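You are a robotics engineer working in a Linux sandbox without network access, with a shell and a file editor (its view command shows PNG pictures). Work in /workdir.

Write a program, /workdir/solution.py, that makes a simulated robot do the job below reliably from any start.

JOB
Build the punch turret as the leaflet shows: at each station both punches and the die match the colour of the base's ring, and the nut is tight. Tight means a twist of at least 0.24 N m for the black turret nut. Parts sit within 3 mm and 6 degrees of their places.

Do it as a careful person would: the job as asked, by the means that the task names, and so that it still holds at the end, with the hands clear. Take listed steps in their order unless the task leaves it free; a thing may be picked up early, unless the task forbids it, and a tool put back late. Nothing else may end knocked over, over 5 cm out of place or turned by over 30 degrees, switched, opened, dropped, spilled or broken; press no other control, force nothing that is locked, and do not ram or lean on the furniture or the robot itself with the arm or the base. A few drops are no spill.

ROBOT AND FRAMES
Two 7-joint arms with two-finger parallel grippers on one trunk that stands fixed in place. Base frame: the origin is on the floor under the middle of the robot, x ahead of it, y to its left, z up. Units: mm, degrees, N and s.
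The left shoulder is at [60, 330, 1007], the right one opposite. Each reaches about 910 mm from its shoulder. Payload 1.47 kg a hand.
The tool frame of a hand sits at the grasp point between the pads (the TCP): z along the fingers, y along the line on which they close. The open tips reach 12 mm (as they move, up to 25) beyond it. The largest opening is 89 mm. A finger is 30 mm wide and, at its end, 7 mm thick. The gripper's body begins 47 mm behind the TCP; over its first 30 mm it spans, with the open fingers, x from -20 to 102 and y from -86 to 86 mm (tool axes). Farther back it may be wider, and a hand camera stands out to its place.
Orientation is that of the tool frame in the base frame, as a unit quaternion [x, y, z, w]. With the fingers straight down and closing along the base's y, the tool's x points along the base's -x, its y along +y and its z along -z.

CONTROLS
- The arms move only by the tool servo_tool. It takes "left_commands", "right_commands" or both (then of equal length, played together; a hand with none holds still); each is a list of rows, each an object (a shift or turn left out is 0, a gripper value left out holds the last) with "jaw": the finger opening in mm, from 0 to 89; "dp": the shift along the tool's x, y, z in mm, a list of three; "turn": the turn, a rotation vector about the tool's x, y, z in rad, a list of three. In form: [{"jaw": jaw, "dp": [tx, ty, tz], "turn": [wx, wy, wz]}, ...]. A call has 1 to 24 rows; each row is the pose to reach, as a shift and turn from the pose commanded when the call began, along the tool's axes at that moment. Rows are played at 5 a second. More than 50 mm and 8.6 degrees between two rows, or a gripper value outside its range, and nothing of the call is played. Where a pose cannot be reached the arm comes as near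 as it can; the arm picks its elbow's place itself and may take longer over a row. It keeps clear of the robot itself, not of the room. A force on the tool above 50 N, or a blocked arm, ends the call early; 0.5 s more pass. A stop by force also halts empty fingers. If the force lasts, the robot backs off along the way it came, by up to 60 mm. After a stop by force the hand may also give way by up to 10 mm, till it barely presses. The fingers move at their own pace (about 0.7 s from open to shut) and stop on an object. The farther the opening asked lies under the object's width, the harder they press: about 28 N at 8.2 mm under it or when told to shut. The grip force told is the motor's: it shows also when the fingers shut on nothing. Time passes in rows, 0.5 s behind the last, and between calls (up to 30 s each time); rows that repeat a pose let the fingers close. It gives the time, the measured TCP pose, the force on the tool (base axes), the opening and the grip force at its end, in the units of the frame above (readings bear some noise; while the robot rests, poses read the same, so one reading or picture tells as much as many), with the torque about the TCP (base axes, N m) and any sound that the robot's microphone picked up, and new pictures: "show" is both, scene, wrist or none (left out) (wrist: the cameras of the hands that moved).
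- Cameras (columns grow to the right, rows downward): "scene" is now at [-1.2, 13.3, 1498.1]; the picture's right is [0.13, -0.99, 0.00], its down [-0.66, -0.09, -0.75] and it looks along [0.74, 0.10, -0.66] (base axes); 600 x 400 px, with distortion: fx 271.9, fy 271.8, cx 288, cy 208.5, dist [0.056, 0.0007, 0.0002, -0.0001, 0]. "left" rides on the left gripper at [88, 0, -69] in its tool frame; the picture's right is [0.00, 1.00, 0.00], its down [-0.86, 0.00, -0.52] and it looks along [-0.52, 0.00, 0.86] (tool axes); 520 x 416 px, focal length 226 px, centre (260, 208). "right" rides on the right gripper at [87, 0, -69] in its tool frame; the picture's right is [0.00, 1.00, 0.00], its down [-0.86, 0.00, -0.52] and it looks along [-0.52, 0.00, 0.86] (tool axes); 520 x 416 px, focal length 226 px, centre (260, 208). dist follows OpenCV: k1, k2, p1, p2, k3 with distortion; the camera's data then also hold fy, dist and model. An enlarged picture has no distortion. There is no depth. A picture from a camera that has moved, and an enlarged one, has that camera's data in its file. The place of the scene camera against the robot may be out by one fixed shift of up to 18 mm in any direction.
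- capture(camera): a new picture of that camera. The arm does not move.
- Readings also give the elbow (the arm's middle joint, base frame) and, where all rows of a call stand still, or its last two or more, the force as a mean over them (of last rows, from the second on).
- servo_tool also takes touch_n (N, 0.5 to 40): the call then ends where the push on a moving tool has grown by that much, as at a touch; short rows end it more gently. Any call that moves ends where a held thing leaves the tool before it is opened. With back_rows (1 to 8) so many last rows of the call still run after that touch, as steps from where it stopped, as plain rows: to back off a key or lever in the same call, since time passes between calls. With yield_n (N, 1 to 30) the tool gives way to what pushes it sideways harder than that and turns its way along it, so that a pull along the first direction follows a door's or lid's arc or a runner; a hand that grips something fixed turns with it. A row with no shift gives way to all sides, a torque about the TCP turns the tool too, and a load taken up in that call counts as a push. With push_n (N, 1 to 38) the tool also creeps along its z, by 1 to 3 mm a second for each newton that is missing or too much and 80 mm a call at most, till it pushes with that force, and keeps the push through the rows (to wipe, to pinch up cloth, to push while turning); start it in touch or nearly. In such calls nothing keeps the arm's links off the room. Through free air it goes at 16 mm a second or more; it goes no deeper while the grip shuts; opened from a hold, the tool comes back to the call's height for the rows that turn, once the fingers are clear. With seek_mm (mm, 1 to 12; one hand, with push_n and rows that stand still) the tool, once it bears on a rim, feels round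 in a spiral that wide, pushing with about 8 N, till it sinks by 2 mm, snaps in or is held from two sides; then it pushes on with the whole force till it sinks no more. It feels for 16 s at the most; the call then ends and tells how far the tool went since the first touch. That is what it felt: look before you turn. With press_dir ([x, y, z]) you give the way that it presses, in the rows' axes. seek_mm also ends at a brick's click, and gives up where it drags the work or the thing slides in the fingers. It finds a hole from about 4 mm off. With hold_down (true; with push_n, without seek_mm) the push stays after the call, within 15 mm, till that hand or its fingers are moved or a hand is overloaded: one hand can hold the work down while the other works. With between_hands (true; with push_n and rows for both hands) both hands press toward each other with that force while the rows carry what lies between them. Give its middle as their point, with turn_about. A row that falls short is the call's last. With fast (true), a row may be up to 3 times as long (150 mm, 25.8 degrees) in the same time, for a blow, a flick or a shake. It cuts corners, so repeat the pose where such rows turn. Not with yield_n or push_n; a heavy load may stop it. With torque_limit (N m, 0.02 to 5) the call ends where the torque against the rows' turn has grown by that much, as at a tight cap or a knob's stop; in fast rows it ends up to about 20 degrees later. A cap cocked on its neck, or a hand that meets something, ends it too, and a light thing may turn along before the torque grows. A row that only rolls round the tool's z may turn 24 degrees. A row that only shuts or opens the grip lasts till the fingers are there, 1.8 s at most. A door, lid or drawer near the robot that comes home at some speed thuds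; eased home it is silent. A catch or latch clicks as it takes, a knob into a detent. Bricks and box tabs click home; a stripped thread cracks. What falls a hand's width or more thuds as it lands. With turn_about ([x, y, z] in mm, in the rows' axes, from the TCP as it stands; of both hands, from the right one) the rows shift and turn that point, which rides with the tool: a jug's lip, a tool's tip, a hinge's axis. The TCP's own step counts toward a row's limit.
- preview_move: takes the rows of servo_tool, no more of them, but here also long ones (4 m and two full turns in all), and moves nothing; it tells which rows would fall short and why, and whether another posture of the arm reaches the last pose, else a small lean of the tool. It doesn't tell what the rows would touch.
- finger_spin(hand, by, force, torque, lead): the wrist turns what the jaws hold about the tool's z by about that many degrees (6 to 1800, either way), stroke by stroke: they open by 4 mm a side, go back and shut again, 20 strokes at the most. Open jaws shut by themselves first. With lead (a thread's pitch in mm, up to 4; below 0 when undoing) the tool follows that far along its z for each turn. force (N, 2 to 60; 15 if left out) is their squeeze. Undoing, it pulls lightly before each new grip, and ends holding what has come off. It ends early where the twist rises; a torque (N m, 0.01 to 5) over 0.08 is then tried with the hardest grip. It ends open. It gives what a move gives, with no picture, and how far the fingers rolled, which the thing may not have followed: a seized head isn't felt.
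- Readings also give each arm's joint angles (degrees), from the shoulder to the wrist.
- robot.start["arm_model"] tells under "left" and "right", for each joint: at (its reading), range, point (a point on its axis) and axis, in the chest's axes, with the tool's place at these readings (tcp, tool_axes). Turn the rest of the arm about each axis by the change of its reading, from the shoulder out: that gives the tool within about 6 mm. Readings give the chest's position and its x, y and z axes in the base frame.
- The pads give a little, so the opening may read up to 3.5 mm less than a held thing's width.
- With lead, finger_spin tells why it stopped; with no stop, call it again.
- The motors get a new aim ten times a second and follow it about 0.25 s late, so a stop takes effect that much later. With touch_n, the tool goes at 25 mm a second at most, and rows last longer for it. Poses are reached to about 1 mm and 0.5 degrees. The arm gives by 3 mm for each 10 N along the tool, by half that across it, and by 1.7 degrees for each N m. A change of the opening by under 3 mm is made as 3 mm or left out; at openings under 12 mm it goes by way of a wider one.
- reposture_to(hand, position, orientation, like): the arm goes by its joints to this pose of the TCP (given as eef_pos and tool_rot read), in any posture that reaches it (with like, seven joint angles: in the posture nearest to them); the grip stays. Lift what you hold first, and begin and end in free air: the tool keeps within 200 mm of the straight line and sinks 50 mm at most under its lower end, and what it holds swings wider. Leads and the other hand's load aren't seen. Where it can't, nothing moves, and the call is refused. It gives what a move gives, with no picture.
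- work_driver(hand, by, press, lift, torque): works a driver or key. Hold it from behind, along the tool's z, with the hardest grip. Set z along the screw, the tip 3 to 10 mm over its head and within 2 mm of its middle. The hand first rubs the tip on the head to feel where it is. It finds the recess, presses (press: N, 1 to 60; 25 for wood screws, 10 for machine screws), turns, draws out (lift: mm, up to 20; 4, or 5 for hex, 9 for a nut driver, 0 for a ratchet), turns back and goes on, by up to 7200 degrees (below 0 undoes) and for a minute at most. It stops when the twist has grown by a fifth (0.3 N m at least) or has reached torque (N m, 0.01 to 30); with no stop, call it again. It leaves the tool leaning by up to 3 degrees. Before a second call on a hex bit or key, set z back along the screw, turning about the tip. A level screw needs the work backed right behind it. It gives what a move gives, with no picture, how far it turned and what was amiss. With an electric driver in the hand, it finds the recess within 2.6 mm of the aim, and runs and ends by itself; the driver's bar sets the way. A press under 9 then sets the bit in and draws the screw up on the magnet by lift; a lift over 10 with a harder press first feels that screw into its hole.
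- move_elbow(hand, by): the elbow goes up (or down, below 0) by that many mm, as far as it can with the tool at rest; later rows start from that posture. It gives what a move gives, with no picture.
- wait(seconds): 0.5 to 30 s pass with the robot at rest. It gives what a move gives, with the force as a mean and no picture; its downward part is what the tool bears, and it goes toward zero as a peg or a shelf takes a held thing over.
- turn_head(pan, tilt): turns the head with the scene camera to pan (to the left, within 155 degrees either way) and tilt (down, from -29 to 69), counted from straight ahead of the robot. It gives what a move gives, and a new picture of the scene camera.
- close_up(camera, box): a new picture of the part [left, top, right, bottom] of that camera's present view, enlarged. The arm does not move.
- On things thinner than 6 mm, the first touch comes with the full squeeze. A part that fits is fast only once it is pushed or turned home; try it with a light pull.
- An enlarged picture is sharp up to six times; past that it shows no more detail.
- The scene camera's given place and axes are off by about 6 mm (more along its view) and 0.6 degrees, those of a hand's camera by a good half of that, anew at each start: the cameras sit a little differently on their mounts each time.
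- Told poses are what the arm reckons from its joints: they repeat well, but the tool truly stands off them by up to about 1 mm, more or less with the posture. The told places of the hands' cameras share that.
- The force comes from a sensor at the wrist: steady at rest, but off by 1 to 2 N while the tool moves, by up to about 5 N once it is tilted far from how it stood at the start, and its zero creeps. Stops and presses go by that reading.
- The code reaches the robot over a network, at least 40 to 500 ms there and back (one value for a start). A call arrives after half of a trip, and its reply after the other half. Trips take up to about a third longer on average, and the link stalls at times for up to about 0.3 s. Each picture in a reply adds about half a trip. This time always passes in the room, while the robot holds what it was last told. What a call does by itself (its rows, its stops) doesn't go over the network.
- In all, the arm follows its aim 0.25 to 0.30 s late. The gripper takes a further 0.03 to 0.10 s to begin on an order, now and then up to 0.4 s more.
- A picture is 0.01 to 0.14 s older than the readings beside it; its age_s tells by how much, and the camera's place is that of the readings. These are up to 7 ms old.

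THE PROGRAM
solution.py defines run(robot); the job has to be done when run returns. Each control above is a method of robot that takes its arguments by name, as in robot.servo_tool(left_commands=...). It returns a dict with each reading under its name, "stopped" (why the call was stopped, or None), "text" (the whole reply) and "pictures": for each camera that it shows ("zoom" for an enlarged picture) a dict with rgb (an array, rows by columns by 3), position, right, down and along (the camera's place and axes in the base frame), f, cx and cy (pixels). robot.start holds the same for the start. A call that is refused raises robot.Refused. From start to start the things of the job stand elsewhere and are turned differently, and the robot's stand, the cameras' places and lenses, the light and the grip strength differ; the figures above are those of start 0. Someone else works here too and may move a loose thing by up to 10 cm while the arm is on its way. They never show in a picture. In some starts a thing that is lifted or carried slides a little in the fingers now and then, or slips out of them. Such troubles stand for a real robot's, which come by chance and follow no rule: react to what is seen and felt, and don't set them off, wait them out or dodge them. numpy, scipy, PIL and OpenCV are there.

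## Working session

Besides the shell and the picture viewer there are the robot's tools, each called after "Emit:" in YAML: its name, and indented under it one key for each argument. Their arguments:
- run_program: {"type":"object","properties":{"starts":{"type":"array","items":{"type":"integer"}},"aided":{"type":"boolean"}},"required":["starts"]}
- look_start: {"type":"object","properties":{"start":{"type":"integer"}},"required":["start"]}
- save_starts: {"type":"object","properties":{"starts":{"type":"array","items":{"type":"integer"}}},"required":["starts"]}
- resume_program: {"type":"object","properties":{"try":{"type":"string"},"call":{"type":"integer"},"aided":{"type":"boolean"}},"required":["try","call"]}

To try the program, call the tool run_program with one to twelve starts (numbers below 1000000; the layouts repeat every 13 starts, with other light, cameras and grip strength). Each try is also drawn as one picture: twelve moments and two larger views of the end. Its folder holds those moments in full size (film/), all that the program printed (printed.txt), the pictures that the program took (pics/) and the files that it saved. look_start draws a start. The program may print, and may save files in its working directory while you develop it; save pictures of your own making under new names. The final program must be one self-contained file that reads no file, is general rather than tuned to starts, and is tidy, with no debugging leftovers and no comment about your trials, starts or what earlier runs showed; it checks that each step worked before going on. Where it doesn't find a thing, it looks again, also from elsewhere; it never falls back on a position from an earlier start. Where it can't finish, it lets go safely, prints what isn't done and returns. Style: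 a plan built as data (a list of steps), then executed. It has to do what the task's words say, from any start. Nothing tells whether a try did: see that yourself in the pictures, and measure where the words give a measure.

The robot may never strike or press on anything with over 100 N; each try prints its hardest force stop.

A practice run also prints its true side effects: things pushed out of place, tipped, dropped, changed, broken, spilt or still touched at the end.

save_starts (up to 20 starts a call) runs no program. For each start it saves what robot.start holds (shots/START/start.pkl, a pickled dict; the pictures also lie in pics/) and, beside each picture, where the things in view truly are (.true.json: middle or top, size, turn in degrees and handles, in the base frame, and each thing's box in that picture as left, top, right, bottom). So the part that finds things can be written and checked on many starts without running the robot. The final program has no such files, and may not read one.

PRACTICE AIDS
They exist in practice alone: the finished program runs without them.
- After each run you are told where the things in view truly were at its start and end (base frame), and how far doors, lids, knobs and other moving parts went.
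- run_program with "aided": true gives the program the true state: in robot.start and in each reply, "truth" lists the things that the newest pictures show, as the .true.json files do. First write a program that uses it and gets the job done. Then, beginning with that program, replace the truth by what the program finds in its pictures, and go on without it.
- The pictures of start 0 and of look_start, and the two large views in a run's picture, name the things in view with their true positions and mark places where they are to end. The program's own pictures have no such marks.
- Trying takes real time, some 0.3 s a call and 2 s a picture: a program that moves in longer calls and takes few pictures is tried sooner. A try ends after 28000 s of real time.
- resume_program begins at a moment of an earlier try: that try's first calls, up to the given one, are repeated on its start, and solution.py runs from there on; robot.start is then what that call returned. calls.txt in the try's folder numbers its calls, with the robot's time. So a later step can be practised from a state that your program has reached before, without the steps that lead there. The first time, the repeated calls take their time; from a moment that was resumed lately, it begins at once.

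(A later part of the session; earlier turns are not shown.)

```bash
cd /workdir; cat src/40_bench.py src/50_eyes.py
```

```text
GOOD_MATCH = 0.6
LEAFLET_LEAN = 23
BOARD_SLOTS = {'die table': [(-135, 0)], 'guide': [(35, 0)], 'spacer': [(170, -40)], 'nut': [(170, 40)]}
RACK_SLOTS = {kind: [(x, y) for y in (-93, -31, 31, 93)]
              for kind, x in (('die', -75), ('lower punch', 0), ('upper punch', 85))}

# Expected errors of a pose: three shifts and three turns.
ON_LEVEL = (4, 4, 0.7, 0.2, 0.2, 5)
ON_AXIS = (0.7, 0.7, 4, 0.5, 0.5, 1)
STANDING = (4, 4, 4, 0.7, 0.7, 5)
IN_HAND = (4, 4, 4, 1.5, 1.5, 5)
TUMBLED = (5, 5, 5, 6, 6, 8)


def grid(xs, ys, pitch):
    return [np.array([x, y, 0.0]) for x, y in product(*(range(low, high + 1, pitch) for low, high in (xs, ys)))]


def most_central(views, point):
    return min(views, key=lambda view: abs(view.project(point) / view.size - 0.5).max())


class Bench:
    """What is believed to stand on the bench, and the means to check that in pictures."""

    def __init__(self):
        self.parts = [Part(kind, colour) for kind, colour in KIT]
        self.fixtures = []
        self.base = self.parts[0]

    def things(self, *skip):
        return [thing for thing in self.parts + self.fixtures if thing.pose and not thing.lost and thing not in skip]

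    def columns(self, *skip):
        """Everything that the arms must keep clear of; what is not yet found is covered by one broad column."""
        columns = [column((BENCH_EDGE + 1000, 0), BENCH_HEIGHT, 0, 1000, 2000), column((0, 0), 1600, 170)]
        if self.base not in self.things():
            columns.append(column((BENCH_EDGE + 250, 0), BENCH_HEIGHT + self.base.height, 280))
        elif not self.fixtures:
            columns.append(column((BENCH_EDGE + 250, 0), BENCH_HEIGHT + 105, 400))
        return np.array(columns + [each for thing in self.things(*skip) for each in thing.columns()])

    def plate(self, kind):
        return next(part for part in self.parts if part.kind == kind)

    def built(self):
        return [part for part in self.parts if part.fitted or part is self.base]

    def turret(self):
        """The uppermost plate of the turret, followed by the parts that sit fast in it."""
        plate = [part for part in self.built() if part.kind in PLATES][-1]
        return [plate] + [part for part in self.parts if part.fitted and part.kind in ('die', 'upper punch')
                          and HANDLING[part.kind].plate == plate.kind]

    def carry_along(self, moved, before):
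        """Applies the change of the first of some moved parts to the rest of the turret."""
        change = moved[0].pose * before.inverse()
        for part in self.built():
            if part not in moved:
                part.pose = change * part.pose

    def seat(self, kind, station):
        """Where a part of some kind belongs."""
        plate = self.plate(HANDLING[kind].plate).pose
        spot = plate(UP * HANDLING[kind].seat + (0 if station is None else STATIONS[station]))
        return Pose(spot).spun(plate.yaw)

    def level(self, spot, *skip):
        """The point of the highest broad surface over a spot."""
        columns = self.columns(*skip)
        broad = columns[(columns[:, 3:6].max(1) > 30) & (columns[:, 2] < BENCH_HEIGHT + 200)]
        point = np.array([*spot[:2], BENCH_HEIGHT])
        return point + UP * max(0, rise_to_clear(point[None], broad, 0))

    def rest_on_level(self, part):
        """Puts a lying part that seems to be a little over or in the surface under it right on that surface."""
        points = part.pose(part.hull())
        lowest = points[np.argmin(points[:, 2])]
        sunk = self.level(lowest, part)[2] - lowest[2]
        if part.lies and abs(sunk) < 3:
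            part.pose = part.pose.shifted(UP * sunk)

    def lift_needed(self, part, pose):
        """How far a part at a pose must rise to come free of the hole or post that it may be in or on."""
        return max(0, rise_to_clear(pose(part.hull()), self.columns(part), 1))

    def match(self, parts, view, reach, slack, tweaks=()):
        """Moves some parts as one body to where a view shows them; tells whether it shows them near there.

        The tweaks are changes of their pose to start from as well.
        """
        others = self.things(*parts)
        taken = [part for part in others if part.colour and part.colour == parts[0].colour and not part.fitted]
        starts, trials = [], []
        for tweak in (ORIGIN, *tweaks):
            copies = [part.at(tweak * part.pose) for part in parts]
            score, shift = view.best_shift(copies, others, reach, taken)
            starts.append((score, [copy.at(copy.pose.shifted(shift)) for copy in copies]))
        for _, copies in starts[:1] + sorted(starts[1:], key=lambda start: -start[0])[:8]:
            fit = align(copies, [view], others, slack, 2.5)
            trials.append((fit.evidence * (1 if trials else 1.2), fit.share, copies))
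        _, share, copies = max(trials, key=lambda trial: trial[0])
        for part, copy in zip(parts, copies) if share >= GOOD_MATCH else ():
            part.pose = copy.pose
        return share >= GOOD_MATCH

    def hunt(self, part, views, spots, poses, reach, holder=None):
        """Tries some poses round each spot; gives the likeliest poses of a part with their fits, best first."""
        roof = self.turret()[0].pose.p[2] + 5 if part is not self.base else 0
        taken = [other for other in self.things(part) if other.kind in HANDLING and other.kind not in PLATES
                 and not (other.fitted and other.pose.p[2] + other.height < roof)]

        def screen(guess):
            return [Fixture(holder, Pose([*guess.pose.p[:2], BENCH_HEIGHT]))] if holder else []
        guesses = []
        for spot in spots:
            view = most_central(views, spot)
            for pose in poses:
                guess = part.at(pose.shifted(spot))
                score, shift = view.best_shift([guess], screen(guess), reach, taken)
                guesses.append((score, view, part.at(guess.pose.shifted(shift))))
        found = []
        for _, view, guess in sorted(guesses, key=lambda guess: -guess[0])[:12]:
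            slack = TUMBLED if 10 < guess.pose.lean < 170 else ON_LEVEL if holder else STANDING
            fit = align([guess], [view], screen(guess) or self.things(part), slack, 4)
            hidden = [other.hides(guess.pose(guess.hull()), view.camera.p) for other in self.things(part)
                      if other.kind in PLATES and not other.fitted]
            if (all(length(guess.middle - other.middle) > other.radius + 5 for other in taken)
                    and all(share.mean() < 0.8 for share in hidden)):
                found.append((fit, guess.pose))
        return sorted(found, key=lambda find: -find[0].evidence)

    def holder_pose(self, slots):
        """Where a holder must stand for most of the parts to be in its slots."""
        found = [(np.array(slots[part.kind]), part.pose.p[:2]) for part in self.things() if part.kind in slots]
        if len(found) < 2:
            raise Setback('the board or the rack is not in view')

        def misfit(x):
            spin = turn(UP * x[2])[:2, :2]
            return np.concatenate([min(places @ spin.T + x[:2] - p, key=length) for places, p in found])
        start = np.mean([p - places.mean(0) for places, p in found], 0)
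        x, y, yaw = least_squares(misfit, [*start, 0], loss='cauchy', f_scale=3).x
        return Pose([x, y, BENCH_HEIGHT]).spun(yaw)

    def lay_out_fixtures(self, view):
        """Infers the board and the rack from where the parts stand, and finds the leaflet behind them in a view."""
        board, rack = self.holder_pose(BOARD_SLOTS), self.holder_pose(RACK_SLOTS)
        self.fixtures = [Fixture('board', board), Fixture('rack plate', rack), Fixture('lower block', rack),
                         Fixture('upper block', rack * Pose([RACK_SLOTS['upper punch'][0][0], 0, 0]))]
        trials = []
        for x, yaw in product(rack.p[0] + np.arange(190, 400, 40), np.arange(-12, 13, 2)):
            leaflet = Fixture('leaflet', Pose([x, 0, BENCH_HEIGHT], turn(UP * yaw) @ turn([0, LEAFLET_LEAN, 0])))
            score, shift = view.best_shift([leaflet], [], 80)
            trials.append((score, leaflet.at(leaflet.pose.shifted(shift))))
        best = [leaflet for _, leaflet in sorted(trials, key=lambda trial: -trial[0])[:10]]
        self.fixtures.append(max(best, key=lambda leaflet: align([leaflet], [view], [], (20, 20, 1, 0.2, 1, 3), 8)))
WORK_AREA = (480, 880), (-300, 400)
LEAFLET_AREA = (800, 1100), (-280, 220)
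WHOLE_BENCH = (440, 940), (-700, 700)

# Views of the base for calibrating a hand camera: heading from the line of sight of the shoulder, tilt, distance.
CALIBRATION_VIEWS = [(0, 35, 380), (-60, 50, 265), (60, 50, 265), (0, 50, 265), (-30, 35, 450), (30, 60, 330)]


class Lookout:
    """Finds the parts with the head's and the hands' cameras."""

    def __init__(self, robot, bench, arms):
        self.robot, self.bench, self.arms = robot, bench, arms
        self.mount = ORIGIN

    def park(self, but=None):
        for arm in self.arms:
            if arm is not but and length(arm.pose.p - arm.home().p) > 15:
                arm.travel(arm.home(), self.bench.columns(arm.load))

    def scene_views(self, area, zoom=3.3):
        """Enlarged, overlapping views of the head camera that cover an area of the bench."""
        self.park()
        whole = View(self.robot.capture(camera='scene')['pictures']['scene'], self.mount)
        pixels = whole.project(np.array(list(product(*area, (BENCH_HEIGHT, BENCH_HEIGHT + 100)))))
        size = np.int32(whole.size / zoom)
        low, high = pixels.min(0) - 15, pixels.max(0) + 15 - size
        middle = (low + high) / 2
        first, last = (np.clip(p, 0, whole.size - size) for p in (np.minimum(low, middle), np.maximum(high, middle)))
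        counts = np.ceil((last - first) / (size - 50)).astype(int) + 1
        views = []
        for corner in np.int32(list(product(*map(np.linspace, first, last, counts)))):
            picture = self.robot.close_up(camera='scene', box=[*corner.tolist(), *(corner + size).tolist()])
            views.append(View(picture['pictures']['zoom'], self.mount, max(1, picture['pictures']['zoom']['f'] / 850)))
        return views

    def spot_in_stock(self, part, views):
        """Looks for a part that stands as it was laid out."""
        how = HANDLING[part.kind]
        spots = [spot + UP * (BENCH_HEIGHT + how.stock) for spot in grid(*WORK_AREA, 100)]
        found = self.bench.hunt(part, views, spots, part.resting(), 60, how.holder or 'board')
        part.lost = not found or found[0][0].share < 0.5
        part.pose = Pose(np.mean(spots, 0)) if part.lost else found[0][1]

    def calibrate(self, arm):
        """Works out how the hand camera sits on its mount, from several views of the base."""
        bench, base, sightings = self.bench, self.bench.base, []
        if base not in bench.things():
            self.spot_in_stock(base, self.scene_views(WORK_AREA))
        if base.lost:
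            self.search(base)
        self.park(but=arm)
        for turned, tilt, distance in CALIBRATION_VIEWS:
            goal = arm.viewpoint(base.pose(UP * 30), bearing(base.pose.p - arm.kin.shoulder) + turned, tilt, distance)
            if arm.posture(goal, bench.columns())[0] is None:
                continue
            arm.travel(goal, bench.columns())
            arm.rest()
            view = arm.look([base], 30 if sightings else 60)
            if not bench.match([base], view, 25 if sightings else 55, (15, 15, 15, 1, 1, 5)):
                base.lost = True
                raise Setback('the base is not where it was')
            sightings.append((view, base.pose))
            base.pose = Pose([*base.pose.p[:2], BENCH_HEIGHT]).spun(base.pose.yaw)
        mount, pose, misfit = solve_mount(sightings, base.pose, (4, 4, 8, 0.35, 0.35, 0.35), (30, 30, 0.05, 5))
        if len(sightings) < 3 or misfit > 2:
            raise Setback(f'the views of the {arm.side} hand camera do not agree')
        arm.mount, base.pose = arm.mount * mount, pose

    def survey(self):
        """Corrects the head camera by the base, and finds all other parts with it."""
        bench, views = self.bench, self.scene_views(WORK_AREA)
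        view, seen = most_central(views, bench.base.pose.p), bench.base.at(bench.base.pose)
        if not bench.match([seen], view, 45, (20, 20, 20, 1, 1, 5)):
            self.search(bench.base)
            raise Setback('the base is not where it was')
        change, _, _ = solve_mount([(view, seen.pose)], bench.base.pose, (12, 12, 15, 0.5, 0.5, 0.5), 4 * [0.4])
        self.mount = self.mount * change
        for view in views:
            view.mount = self.mount
        for part in bench.parts[1:]:
            part.lost = True
        for part in bench.parts[1:]:
            self.spot_in_stock(part, views)
        bench.lay_out_fixtures(self.scene_views(LEAFLET_AREA, 2)[0])

    def go_and_see(self, point, unlike=()):
        """Brings a free hand's camera to where it sees a point from above, away from some views; gives that arm."""
        columns, options = self.bench.columns(), []
        for arm, turned, (tilt, distance) in product(self.arms, range(-80, 81, 40), ((35, 260), (55, 260), (45, 400))):
            goal = arm.viewpoint(point, bearing(point - arm.kin.shoulder) + turned, tilt, distance)
            sight = unit(goal(arm.lens.p) - point)
            if (arm.load or gaps(goal(arm.body()), columns).min() < 25
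                    or any(length(sight - unit(view.camera.p - point)) < 0.35 for view in unlike)):
                continue
            around = point + 5 * UP + compass(np.arange(0, 360, 45)) * 6
            hidden = np.any([thing.hides(around, goal(arm.lens.p)) for thing in self.bench.things()
                             if length((thing.middle - point)[:2]) > 20], 0).mean()
            cost = arm.posture(goal, columns)[1] + distance / 50 + length(goal.p - arm.pose.p) / 300 + 15 * hidden
            options.append((cost, arm, goal))
        cost, arm, goal = min(options, key=lambda option: option[0], default=(np.inf, None, None))
        if np.isinf(cost):
            return None
        self.park(but=arm)
        arm.travel(goal, columns)
        arm.rest()
        return arm

    def outlooks(self, part):
        """Ever wider sets of views, each with the spots of the bench that it covers and the slopes to try there."""
        def from_above(centre):
            arm = self.go_and_see(self.bench.level(centre))
            if arm:
                view = arm.look([part.at(Pose(self.bench.level(centre)))], 150)
                yield [view], [centre + step for step in grid((-100, 100), (-100, 100), 100)], (0, -25, 25)
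        last = np.clip(part.middle, *np.array([*WHOLE_BENCH, (0, 0)]).T)
        yield from from_above(last)
        yield self.scene_views(WHOLE_BENCH), grid(*WHOLE_BENCH, 100), (0,)
        for centre in sorted(grid((500, 800), (-525, 525), 150), key=lambda centre: length(centre - last)):
            yield from from_above(centre)

    def search(self, part):
        """Finds a part that has been moved or dropped, however it has come to rest."""
        bench, last, seats, tried = self.bench, part.pose, [], []
        part.lost = True
        self.arms[0].rest(2)
        if part is not bench.base and not part.fitted and bench.plate(HANDLING[part.kind].plate) in bench.built():
            seats = [bench.seat(part.kind, station) for station in (range(4) if part.colour else [None])]
            seats = [seat.p + UP * rise for seat in seats for rise in (0, bench.lift_needed(part, seat))]
        for views, spots, slopes in self.outlooks(part):
            if part.fitted or part is bench.base:
                spots, slopes = [np.array([*spot[:2], last.p[2]]) for spot in spots], ()
            else:
                spots = [bench.level(spot) for spot in spots] + seats
            found = bench.hunt(part, views, spots, part.resting(slopes), 60)
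            for fit, guess in [(fit, part.at(pose)) for fit, pose in found if fit.share > 0.45]:
                if sum(length(guess.middle - middle) < 30 for middle in tried) < 1 + (fit is found[0][0]):
                    tried.append(guess.middle)
                    if self.confirm(part, guess):
                        return
        part.pose = last
        raise Setback(f'the {part} is nowhere to be seen')

    def confirm(self, part, guess):
        """Checks from two sides whether a lost part is near a guess, and takes it as found if so."""
        bench, attitudes = self.bench, part.attitudes(range(-60, 61, 15))
        taken, views, sightings = [], [], []
        while len(views) < 2:
            arm = len(taken) < 2 + len(views) and self.go_and_see(guess.middle, taken)
            if not arm:
                return False
            taken.append(arm.look([guess], 45))
            found = bench.hunt(part, taken[-1:], [guess.middle], attitudes, 35)
            if found and found[0][0].share >= GOOD_MATCH:
                guess = part.at(found[0][1])
                views.append(taken[-1])
                sightings.append(guess)
        middle = crossing(views, [sighting.middle for sighting in sightings])
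        trials = sorted((part.at(pose.shifted(middle)) for pose in attitudes),
                        key=lambda trial: -sum(view.best_shift([trial], [], 3)[0] for view in views))
        fit, best = max(((align([trial], views, bench.things(), TUMBLED, 3), trial) for trial in sightings + trials[:8]),
                        key=lambda result: result[0])
        if fit.share < GOOD_MATCH:
            return False
        twist = wrap(part.pose.yaw - best.pose.yaw)
        part.pose, part.lost = best.pose.spun(twist - wrap(twist, 90)), False
        bench.rest_on_level(part)
        return True

    def sight(self, arm, part, reach, slack=STANDING):
        """Corrects where a loose part is believed to rest."""
        if not self.bench.match([part], arm.look([part], reach), reach, slack):
            part.lost = True
            raise Setback(f'the {part} is not where it was')

    def sight_turret(self, view):
        """Corrects where the turret is believed to stand; tells whether the view shows it."""
        group = self.bench.turret()
        before = group[0].pose
        if not self.bench.match(group, view, 12, (3, 3, 0.5, 0.1, 0.1, 2)):
            return False
        self.bench.carry_along(group, before)
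        return True

    def sight_load(self, arm, view):
        """Corrects how the load is believed to sit in the hand; tells whether the view shows it."""
        part, pads = arm.load, arm.pose(PAD_MIDDLE)
        slips = [Pose(pads, turn(arm.pose.rot[:, 1] * angle)) * Pose(-pads - part.pose.axis * slide)
                 for angle, slide in product(range(-24, 25, 8), range(-6, 31, 6))]
        seen = self.bench.match([part], view, 7, IN_HAND, slips)
        arm.grasp = arm.pose.inverse() * arm.load.pose
        return seen

    def ring_colours(self):
        """The colours of the base's rings, station by station."""
        base, tints = self.bench.base, np.zeros(4)
        centres = STATIONS + UP * base.shape.solids[0][2]
        for _ in centres:
            arm = self.go_and_see(base.pose(centres[np.argmin(abs(tints))]))
            view = arm.look([base], 15)
            if not self.sight_turret(view):
                base.lost = True
                raise Setback('the base is not where it was')
            for station, centre in enumerate(centres):
                ring = base.pose(centre + compass(np.arange(0, 360, 10)) * 17.5)
                pixels = view.project(ring)
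                seen = view.shows(pixels) & ~base.hides(ring, view.camera.p)
                tints[station] += view.sample(pixels[None])[0, seen, 1].sum()
            if abs(tints).min() > 60 and (tints > 0).sum() == 2:
                return ['red' if tint > 0 else 'green' for tint in tints]
        raise Setback('the colours of the rings are unclear')
```

```bash
cd /workdir; cat src/60_plan.py src/90_run.py
```

```text
HOVER = 10.0

Pick = namedtuple('Pick', 'cost arm hold tool width jaw posture')
Place = namedtuple('Place', 'cost spin posture')
Shove = namedtuple('Shove', 'cost arm tool stroke posture')


def cheapest(options):
    return min((option for option in options if option and np.isfinite(option.cost)),
               key=lambda option: option.cost, default=None)


def holds_on(part, lean):
    """The tool poses in a part's frame that suit it at some lean, each with a cost and the width between the pads."""
    how = HANDLING[part.kind]
    holds = [(3 * rank, hold_of(grip), grip.width) for rank, grip in enumerate(how.grips) if lean < 45]
    for (rank, grip), shallower, mirrored in product(enumerate(how.side_grips), (0, 3.5), (False, True)):
        if lean > 10 and not (mirrored and grip.tilt == 90):
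            hold = hold_of(grip._replace(ahead=grip.ahead + shallower))
            holds.append((1 + rank + shallower, part.reversed(ORIGIN) * hold if mirrored else hold, grip.width))
    return sorted(holds, key=lambda hold: hold[0])


class Planner:
    """Chooses the arm, the grip and the directions from which a part is taken and set down."""

    def __init__(self, bench, arms):
        self.bench, self.arms = bench, arms

    @staticmethod
    def stance(arm, tool, jaw, rise, columns, least=0.5):
        """The cost and the posture of working at a tool pose, with some room to the sides and to rise from it."""
        outward = tool.axis @ unit((tool.p - arm.kin.shoulder) * [1, 1, 0])
        points = tool(hand_points(int(jaw)))
        if tool.axis[2] > -0.2 or outward < -0.55:
            return np.inf, None
        out, over = offsets(points[points[:, 2] < points[:, 2].min() + 25], columns)
        if out[over < 0.5].min(initial=np.inf) < least:
            return np.inf, None
        q, cost = arm.posture(tool, columns)
        if q is None:
            return np.inf, None
        room = gaps(points, higher_than(columns, points[:, 2].min() - 0.5)).min()
        if room < 0.5:
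            return np.inf, None
        cost = max(cost, arm.posture(tool.shifted(UP * rise), columns, q)[1]) + 1 - outward
        return cost + 0.1 * max(0, 25 - room) + 0.7 * max(0, 12 - room) + 2 * max(0, 4 - room), q

    def picks(self, part, pose, least=0.5):
        """The ways to take a part at a pose, in lists of those that lead to the same choice of placings."""
        columns, rise = self.bench.columns(part), max(self.bench.lift_needed(part, pose) + 15, 55)
        spins = range(0, 360, 90 if part.kind == 'base' else 10)
        for (penalty, hold, width), arm in product(holds_on(part, pose.lean), self.arms):
            picks, jaw = [], width + (9 if part.at(pose).lies else 16)
            for spun in (ORIGIN.spun(spin) * hold for spin in spins):
                cost, q = self.stance(arm, pose * spun, jaw, rise, columns, least)
                if np.isfinite(cost):
                    picks.append(Pick(cost + penalty, arm, spun, pose * spun, width, jaw, q))
            yield from [[pick] for pick in picks] if part.kind in PLATES else filter(None, [picks])

    def shortfall(self, part, tool, width, margin=2):
        """How far over a tool pose the hand has to let go of a part, so as to touch nothing."""
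        return max(0, rise_to_clear(tool(hand_points(int(width) + 8)), self.bench.columns(part), margin) + 1)

    def place(self, arm, part, hold, width, target, fall, spins=None):
        """The best way to set a held part down at a target, into which it may fall by some height."""
        columns, entry = self.bench.columns(part), self.bench.lift_needed(part, target) + HOVER
        options = []
        for spin in spins or range(0, 360, 90 if part.kind in PLATES else 5):
            tool = target.spun(spin) * hold
            if tool.axis[2] > -0.2 or not len(arm.kin.postures(tool.p, tool.rot)[0]):
                continue
            for drop in {self.shortfall(part, tool, width, margin) for margin in (2, 7)} if fall else [0]:
                if drop <= fall:
                    cost, q = self.stance(arm, tool.shifted(UP * drop), width + 8, entry - drop, columns)
                    options.append(Place(cost + drop / 4, spin, q))
        return cheapest(options)

    def transfer(self, part, picks, target, fall, spins=None):
        """The best of some picks from which a part can be set down at a target, or None."""
        best = None
        for alike in sorted(picks, key=lambda alike: cheapest(alike).cost):
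            first = cheapest(alike)
            if best and best.cost < first.cost + 2:
                break
            place = self.place(first.arm, part, first.hold, first.width, target, fall, spins)
            for pick in alike if place else ():
                swing = (target.spun(place.spin) * first.hold).rot @ pick.tool.rot.T
                best = cheapest([best, pick._replace(cost=pick.cost + place.cost + length(turn_of(swing)) / 50)])
        return best

    def rests(self, part):
        """Poses on free bench in front of the robot in which a part can be left, upright ones first."""
        columns, hull = self.bench.columns(part), part.hull()
        spots = sorted(grid((460, 760), (-420, 380), 50), key=lambda spot: length(spot - [540, 60, 0]))
        upright, *others = part.resting((0,))
        lying = [pose for pose in others if part.at(pose).lies and abs(pose.axis[0]) > 0.7][::2]
        for poses in ([upright] * (part.kind != 'upper punch'), lying):
            for spot, pose in product([self.bench.level(spot, part) for spot in spots], poses):
                points = pose.shifted(spot)(hull)
                around = spot + compass(np.arange(0, 360, 45)) * (np.ptp(points[:, :2], axis=0).max() / 2 + 10)
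                if (gaps(points, higher_than(columns, spot[2] + 1)).min() > 18
                        and gaps(around - 0.5 * UP, columns).max() < 0):
                    yield pose.shifted(spot)

    def relay(self, part, picks, seat):
        """A pick and a place to rest from which a part can be taken afresh for its seat, or None."""
        for lies, rests in groupby(self.rests(part), lambda rest: part.at(rest).lies):
            usable = [alike for alike in picks if lies or alike[0].hold.axis[2] < -0.2]
            for rest in islice(rests, 40 if usable else 0):
                pick = self.transfer(part, usable, rest, 6)
                if pick and self.transfer(part, islice(self.picks(part, rest), 4), seat, HANDLING[part.kind].fall):
                    return pick, rest
        return None

    def push(self, part, stroke):
        """The best way to push a part along a stroke with the shut fingers, or None."""
        columns, own, way = self.bench.columns(part), np.array(part.columns()), unit(stroke)
        across, options = np.cross(UP, way), []
        breadth = np.ptp(part.pose(part.hull()) @ across)
        for heading, tilt, aside in product(range(0, 360, 90), (0, 20, 40), (0, -0.25, 0.25, -0.45, 0.45)):
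            rot = attitude(bearing(way) + heading, tilt)
            hand = hand_points(0) @ rot.T
            lowest = hand[:, 2].min()
            tool = Pose(part.middle + across * aside * (breadth + 5) - rot[:, 2] * [24, 24, 0] - UP * (lowest + 8), rot)
            tips = tool.p + hand[hand[:, 2] < lowest + 50]
            back = way * next(d for d in range(8, 300, 2) if gaps(tips - way * d, own).min() > 3.5)
            path = np.linspace(-back, stroke + way * 4 - back, int(length(stroke) / 12) + 2)
            swept = np.vstack(tips + path[:, None])
            rise = max(0, rise_to_clear(swept, columns, 2) + 2)
            if gaps(swept + UP * rise, own).min() < -5:
                for arm in self.arms:
                    stances = [self.stance(arm, tool.shifted(step + UP * rise), 0, 60, columns)
                               for step in (path[0], path.mean(0), path[-1])]
                    cost = max(cost for cost, _ in stances) + rise / 2 + 8 * abs(aside) + length(back) / 10
                    options.append(Shove(cost, arm, tool.shifted(UP * rise - back), stroke + way * 4, stances[0][1]))
        return cheapest(options)

    def shove(self, part):
        """The shortest push that brings a part to where a hand can take it, else the one that frees it most."""
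        hull, floor, doubtful = part.pose(part.hull()), self.bench.level(part.middle, part)[2], []
        walls = higher_than(self.bench.columns(part), hull[:, 2].min() + 3)
        turns = range(0, 360, 30) if part.height < 50 else (90, 270, 0, 180, 7, 187, -7, 173, 15, 195, -15, 165)
        for distance, way in product((20, 45, 80, 120, 170, 230), compass(bearing(part.pose.axis) + np.array(turns))):
            rooms = [gaps(hull + way * step, walls).min() for step in range(0, distance + 1, 5)]
            end = self.bench.level(part.middle + way * distance, part)
            rolls_to_edge = way[0] < -0.5 and abs(way @ part.pose.axis) < 0.9 and end[0] < BENCH_EDGE + 150
            if min(rooms) < min(rooms[0], 2) - 2.5 or end[0] < BENCH_EDGE + 40 or rolls_to_edge:
                continue
            shove = self.push(part, way * distance)
            if shove and any(self.picks(part, part.pose.shifted(way * distance + UP * min(0, end[2] - floor)), 4)):
                return shove
            doubtful.append(shove and shove._replace(cost=shove.cost / 10 - rooms[-1]))
        return cheapest(doubtful)
Step = namedtuple('Step', 'title action arguments', defaults=[()])
STATION_NAMES = ('far left', 'near left', 'near right', 'far right')
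ATTEMPTS = 8


def at_stations(kind, order):
    return [Step(f'fit the {kind} at the {STATION_NAMES[station]}', Job.fit, (kind, station)) for station in order]


PLAN = [
    Step('calibrate the right hand camera', Job.calibrate, ('right',)),
    Step('calibrate the left hand camera', Job.calibrate, ('left',)),
    Step('find the parts', Job.survey),
    Step('bring the base within reach', Job.place_base),
    Step('read the colours of the rings', Job.read_rings),
    *at_stations('lower punch', (3, 1, 2, 0)),
    Step('fit the die table', Job.fit, ('die table',)),
    *at_stations('die', (3, 1, 2, 0)),
    Step('fit the spacer', Job.fit, ('spacer',)),
    Step('fit the guide', Job.fit, ('guide',)),
    Step('put the nut on', Job.fit, ('nut',)),
    Step('tighten the nut', Job.tighten),
    *at_stations('upper punch', (0, 3, 1, 2)),
    Step('withdraw the hands', Job.withdraw),
]


def attempt(job, action, *arguments):
    """Carries an action out; tells whether it worked."""
    try:
        action(job, *arguments)
        return True
    except (Setback, job.robot.Refused) as setback:
        print(f'Setback: {setback}')
        return False


def carry_out(job, step):
    for _ in range(ATTEMPTS):
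        if attempt(job, step.action, *step.arguments):
            return True
        attempt(job, Job.recover)
    return False


def run(robot):
    job = Job(robot)
    for number, step in enumerate(PLAN):
        if not carry_out(job, step):
            attempt(job, Job.let_go)
            print('Not done:', '; '.join(step.title for step in PLAN[number:]))
            return
    print('The turret is built.')
```

```bash
cd /workdir; cat src/70_job.py
```

```text
NUT_PITCH, NUT_TORQUE = 1.5, 0.35


class Job:
    """The actions of the plan.  Each checks its result and raises a Setback where it must be repeated."""

    def __init__(self, robot):
        self.robot, self.bench = robot, Bench()
        self.arms = [Arm(robot, side) for side in ('left', 'right')]
        self.lookout, self.planner = Lookout(robot, self.bench, self.arms), Planner(self.bench, self.arms)
        self.colours, self.chosen = None, {}

    def calibrate(self, side):
        self.lookout.calibrate(next(arm for arm in self.arms if arm.side == side))

    def survey(self):
        self.lookout.survey()

    def read_rings(self):
        self.find_turret()
        self.colours = self.lookout.ring_colours()

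    def withdraw(self):
        self.lookout.park()

    def find_turret(self):
        """Looks for the turret if it has been moved."""
        plate = self.bench.turret()[0]
        if plate.lost:
            before = plate.pose
            self.lookout.search(plate)
            plate.pose = Pose([*plate.pose.p[:2], before.p[2]]).spun(plate.pose.yaw)
            self.bench.carry_along([plate], before)

    def place_base(self):
        """Slides the base by its post to where both hands reach all stations."""
        base = self.bench.base
        self.find_turret()
        for _ in range(5):
            step, twist = (BASE_PLACE.p - base.pose.p) * [1, 1, 0], wrap(BASE_PLACE.yaw - base.pose.yaw, 90)
            if length(step) < 15 and abs(twist) < 5:
                base.pose = Pose(base.pose.p).spun(BASE_PLACE.yaw - twist)
                return
            for share in (1, 0.5):
                goal = base.pose.shifted(step * share).spun(twist * share)
                pick = self.planner.transfer(base, self.planner.picks(base, base.pose), goal, 0, [0])
                if pick:
                    break
            else:
                raise Setback('no hand can get at the post')
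            arm = self.grip(base, pick)
            height, unloaded = arm.aim.p[2], arm.force[2]
            for _ in range(6):
                missing = 11 - (unloaded - arm.force[2])
                if abs(missing) > 1.5:
                    arm.shift(UP * missing / 4)
            arm.move(Pose([*goal.p[:2], base.pose.p[2]]).spun(goal.yaw) * base.pose.inverse() * arm.aim, step=4)
            arm.shift(UP * (height - arm.aim.p[2]))
            self.release(arm)
            base.pose = Pose([*base.pose.p[:2], BENCH_HEIGHT]).spun(base.pose.yaw)
            self.lookout.sight(arm, base, 20, ON_LEVEL)
        raise Setback('the base does not stay in its place')

    def grip(self, part, pick):
        """Closes a hand on a part, looking at it on the way and again just before; gives the arm."""
        arm, planned = pick.arm, part.pose
        slack = STANDING if part.pose.lean < 5 else TUMBLED
        self.lookout.park(but=arm)
        arm.set_jaw(pick.jaw)
        columns, rear = self.bench.columns(), rear_of(pick.tool) * (pick.tool.rot[2, 0] > 0)
        above = [pick.tool.shifted(UP * 55 + rear * back) for back in (35, 15, 0)]
        arm.travel(arm.first_usable(above, columns), columns, pick.posture)
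        arm.rest()
        self.lookout.sight(arm, part, 20, slack)
        if length(part.pose.p - planned.p) > 8:
            raise Setback(f'the {part} has shifted')
        part.fumbles += 1
        arm.move((part.pose * pick.hold).shifted(UP * 25))
        if part.lies:
            arm.rest()
            self.lookout.sight(arm, part, 12, slack)
            arm.settle((part.pose * pick.hold).shifted(UP * 22), within=0.8)
        arm.move(arm.aim.shifted(UP * ((part.pose * pick.hold).p[2] - arm.pose.p[2])), touch_n=6)
        self.lookout.sight(arm, part, 12, slack)
        if arm.settle(part.pose * pick.hold, within=0.8) > 3:
            raise Setback(f'something is in the way of the hand at the {part}')
        arm.set_jaw(0)
        if abs(arm.width - pick.width) > 4:
            part.lost = True
            raise Setback(f'the hand did not close on the {part}')
        grasp = arm.pose.inverse() * part.pose
        centred = grasp.shifted([0, -grasp(UP * pick.hold(PAD_MIDDLE)[2])[1], 0])
        arm.load, arm.grasp, arm.load_width, part.fumbles = part, centred, arm.width, 0
        return arm

    def lift(self, arm):
        """Lifts the load straight out of whatever it is in or on, and checks that it has come along."""
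        part = arm.load
        for _ in range(3):
            if not arm.shift(UP * (self.bench.lift_needed(part, part.pose) + 18), step=12):
                raise Setback(f'the {part} is stuck')
            arm.rest()
            self.lookout.sight_load(arm, arm.look([part], 15))
            if not self.bench.lift_needed(part, part.pose.shifted(UP * -10)):
                return

    def lower(self, arm, height):
        """Lowers the load until its foot is at a height or bears on something; gives how far it stays over it."""
        for _ in range(2):
            if arm.shift(UP * (height - arm.load.pose.p[2]), step=4, touch_n=6) or arm.load.pose.p[2] < height + 4.5:
                break
        return arm.load.pose.p[2] - height

    def release(self, arm):
        """Opens the hand and draws it back."""
        arm.load = None
        arm.set_jaw(arm.width + 8)
        rear = rear_of(arm.pose) * (arm.pose.rot[2, 0] > 0)
        arm.shift(UP * 12 + rear * 12)
        arm.shift(UP * 35 + rear * 35)
        arm.rest()

    def set_aside(self, arm, rest=None):
        """Sets the load down on free bench."""
        part, hold = arm.load, arm.grasp.inverse()
        for pose in chain([rest] if rest else [], self.planner.rests(part)):
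            place = self.planner.place(arm, part, hold, arm.width, pose, 6)
            if place:
                arm.travel(pose.spun(place.spin).shifted(UP * 30) * hold, self.bench.columns(part), place.posture)
                self.lower(arm, pose.p[2] - 4)
                self.release(arm)
                part.lost = True
                return
        raise Setback(f'there is no room to set the {part} down')

    def shove(self, part):
        """Pushes a part that no hand can grip into the open."""
        shove = self.planner.shove(part)
        if not shove:
            part.lost, part.fumbles = True, 0
            raise Setback(f'no hand can get at the {part}')
        arm = shove.arm
        self.lookout.park(but=arm)
        arm.set_jaw(0)
        arm.travel(shove.tool.shifted(UP * 60), self.bench.columns(), shove.posture)
        arm.move(shove.tool.shifted(UP * 30))
        arm.settle(shove.tool.shifted(UP * 25), within=0.8)
        part.lost, part.fumbles = True, 0
        if not arm.shift(UP * -25, step=4, touch_n=5):
            arm.shift(UP * 2)
        start = arm.pose.p
        arm.shift(shove.stroke, step=4, touch_n=10)
        part.pose = part.pose.shifted(arm.pose.p - start)
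        arm.shift(UP * 60 - unit(shove.stroke) * 5, step=12)

    def fetch(self, part, seat):
        """Picks a part up for its seat, first moving it to a better place or attitude if need be; gives the arm."""
        for _ in range(4):
            if part.lost:
                self.lookout.search(part)
            picks = list(self.planner.picks(part, part.pose, 0.5 + 2.5 * part.fumbles))
            pick = self.planner.transfer(part, picks, seat, HANDLING[part.kind].fall)
            pick, rest = (pick, None) if pick else self.planner.relay(part, picks, seat) or (None, None)
            if not pick:
                self.shove(part)
                continue
            arm = self.grip(part, pick)
            self.lift(arm)
            if not rest:
                return arm
            self.set_aside(arm, rest)
        raise Setback(f'the {part} does not come to rest where it can be taken')

    def insert(self, arm, seat):
        """Brings the load over its seat and lowers it home; seat() gives the seat as it is known by then."""
        bench, part = self.bench, arm.load
        fall = HANDLING[part.kind].fall
        place = self.planner.place(arm, part, arm.grasp.inverse(), arm.width, seat(), fall)
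        if not place:
            self.set_aside(arm)
            raise Setback(f'the {part} cannot be fitted as it was held')
        entry = bench.lift_needed(part, seat())

        def tool(height):
            return seat().spun(place.spin).shifted(UP * height) * arm.grasp.inverse()

        def take_aim():
            arm.rest()
            view = arm.look([bench.turret()[0], part], 12)
            return self.lookout.sight_load(arm, view), self.lookout.sight_turret(view)

        hover, columns = tool(entry + HOVER + 8), bench.columns(part)
        if part.kind in PLATES:
            stages = [tool(15).shifted(rear_of(hover) * back) for back in (175, 200)]
            stages += [stage.shifted(UP * 60) for stage in stages]
        else:
            stages = [hover.shifted(rear_of(hover) * back + UP * up) for back, up in ((55, 10), (20, 20))]
        arm.travel(arm.first_usable([*stages, hover], columns), columns, place.posture)
        if not take_aim()[1]:
            bench.turret()[0].lost = True
            raise Setback('the turret is not where it was')
        if part.kind in PLATES:
            arm.travel(tool(entry + HOVER + 5), bench.columns(part), place.posture)
        for again in range(3):
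            arm.move(tool(entry + HOVER))
            for _ in range(3):
                if not take_aim()[0]:
                    self.set_aside(arm)
                    raise Setback(f'the {part} cannot be made out in the hand')
                miss = length((tool(0)(arm.grasp.p) - part.pose.p)[:2])
                arm.settle(tool(entry + 5), arm.grasp.p)
                if miss < 1.5:
                    break
            drop = self.planner.shortfall(part, tool(0), arm.width) if fall else 0
            if drop > fall:
                self.set_aside(arm)
                raise Setback(f'the {part} has slid too far in the hand')
            if self.seat_load(arm, seat().p[2], drop, entry, again):
                return
            self.lift(arm)
        raise Setback(f'the {part} does not go into its seat')

    def seat_load(self, arm, height, drop, entry, again):
        """Lowers the load to some drop over its seat, feeling for the hole if need be; tells whether it is in."""
        part, spare = arm.load, 0 if drop else 3
        enough = height + max(min(drop + 2.5, entry - 3), 4)
        self.lower(arm, height + drop - spare)
        if part.pose.p[2] > enough:
            arm.servo(3 * [{}], push_n=10, seek_mm=4, press_dir=list(-arm.pose.rot[2]))
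            arm.aim = arm.pose
        arm.rest()
        seen = self.lookout.sight_load(arm, arm.look([part], 12))
        return (seen or again) and part.pose.p[2] < enough + 1 and part.pose.lean < 10

    def square_load(self, arm, yaw):
        """Turns a plate that is held on the post until its stations line up with those below."""
        part = arm.load
        for _ in range(3):
            twist = wrap(yaw - part.pose.yaw, 90)
            if abs(twist) < 0.4:
                return
            height = part.pose.p[2]
            arm.shift(UP * 4)
            arm.move(part.pose.spun(twist) * part.pose.inverse() * arm.aim)
            self.lower(arm, height - 2)
            self.lookout.sight_load(arm, arm.look([part], 12))

    def is_seated(self, arm, part, seat):
        """Looks whether a part sits where it belongs."""
        view = arm.look([part, self.bench.turret()[0]], 10)
        self.lookout.sight_turret(view)
        if not self.bench.match([part], view, 10, STANDING):
            part.lost = True
            return False
        miss, twist = part.pose.p - seat().p, wrap(part.pose.yaw - seat().yaw, 90)
        if length(miss[:2]) > 2.5 or abs(miss[2]) > 3 or part.pose.lean > 5 or part.kind in PLATES and abs(twist) > 1.2:
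            return False
        part.pose = seat().spun(twist) if part.kind in PLATES else seat()
        return True

    def fit(self, kind, station=None):
        """Puts a part of some kind in its place, at a station in the colour of its ring."""
        colour = None if station is None else self.colours[station]
        spares = [part for part in self.bench.parts if (part.kind, part.colour) == (kind, colour) and not part.fitted]
        part = self.chosen.setdefault((kind, station), min(spares, key=lambda part: (part.lost, part.pose.p[1])))
        seat = partial(self.bench.seat, kind, station)
        self.find_turret()
        arm = next((arm for arm in self.arms if arm.load), None)
        if not arm and part.lost:
            self.lookout.search(part)
        if not arm and length(part.pose.p - seat().p) < 4:
            viewer = self.lookout.go_and_see(part.pose(UP * part.height))
            part.fitted = bool(viewer) and self.is_seated(viewer, part, seat)
        if not part.fitted:
            arm = arm or self.fetch(part, seat())
            self.insert(arm, seat)
            if kind in PLATES:
                self.square_load(arm, seat().yaw)
            self.release(arm)
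            part.pose = Pose([*part.pose.p[:2], seat().p[2]], part.pose.rot)
            part.fitted = self.is_seated(arm, part, seat)
        if not part.fitted:
            raise Setback(f'the {part} does not sit right')

    def tighten(self):
        """Spins the nut down onto the guide until it takes the torque, with the pads clear of the guide's hub."""
        bench, nut, guide = self.bench, self.bench.plate('nut'), self.bench.plate('guide')
        self.find_turret()

        def tool(arm):
            return Pose(guide.pose(UP * (guide.height + 32)), attitude(bearing(guide.pose.p - arm.kin.shoulder), 0))
        arm = min(self.arms, key=lambda arm: arm.posture(tool(arm), bench.columns())[1])
        self.lookout.park(but=arm)
        arm.set_jaw(55)
        aside = rear_of(tool(arm)) * 55 + UP * 25
        arm.travel(tool(arm).shifted(aside), bench.columns())
        arm.rest()
        if not self.lookout.sight_turret(arm.look([guide], 12)):
            guide.lost = True
            raise Setback('the turret is not where it was')
        arm.move(tool(arm).shifted(UP * 25))
        for _ in range(5):
            arm.move(tool(arm), touch_n=6)
            arm.settle(tool(arm))
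            arm.note(self.robot.finger_spin(hand=arm.side, by=900, force=20, torque=NUT_TORQUE))
            arm.aim = arm.pose
            if arm.stopped:
                break
        tight = 'torque' in arm.stopped
        arm.set_jaw(55)
        nut.pose = down = guide.pose * Pose(UP * guide.height)
        seen = bench.match([nut], arm.look([nut], 10), 0, ON_AXIS)
        arm.shift(UP * 25)
        if not (tight and seen and length(nut.pose.p - down.p) < 3):
            nut.pose = bench.seat('nut', None)
            raise Setback('the nut is not down tight')

    def recover(self):
        """Brings the hands into free air after a setback."""
        for arm in self.arms:
            if length(arm.pose.p - arm.home().p) < 15:
                continue
            arm.rest()
            if arm.load is self.bench.base:
                self.release(arm)
            elif arm.load:
                self.lift(arm)
            else:
                arm.set_jaw(min(arm.width + 8, 89))
                arm.shift(UP * 45, touch_n=10)

    def let_go(self):
        """Sets down whatever is held, and clears the hands."""
        for arm in self.arms:
            if arm.load:
                self.set_aside(arm)
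        self.withdraw()
```

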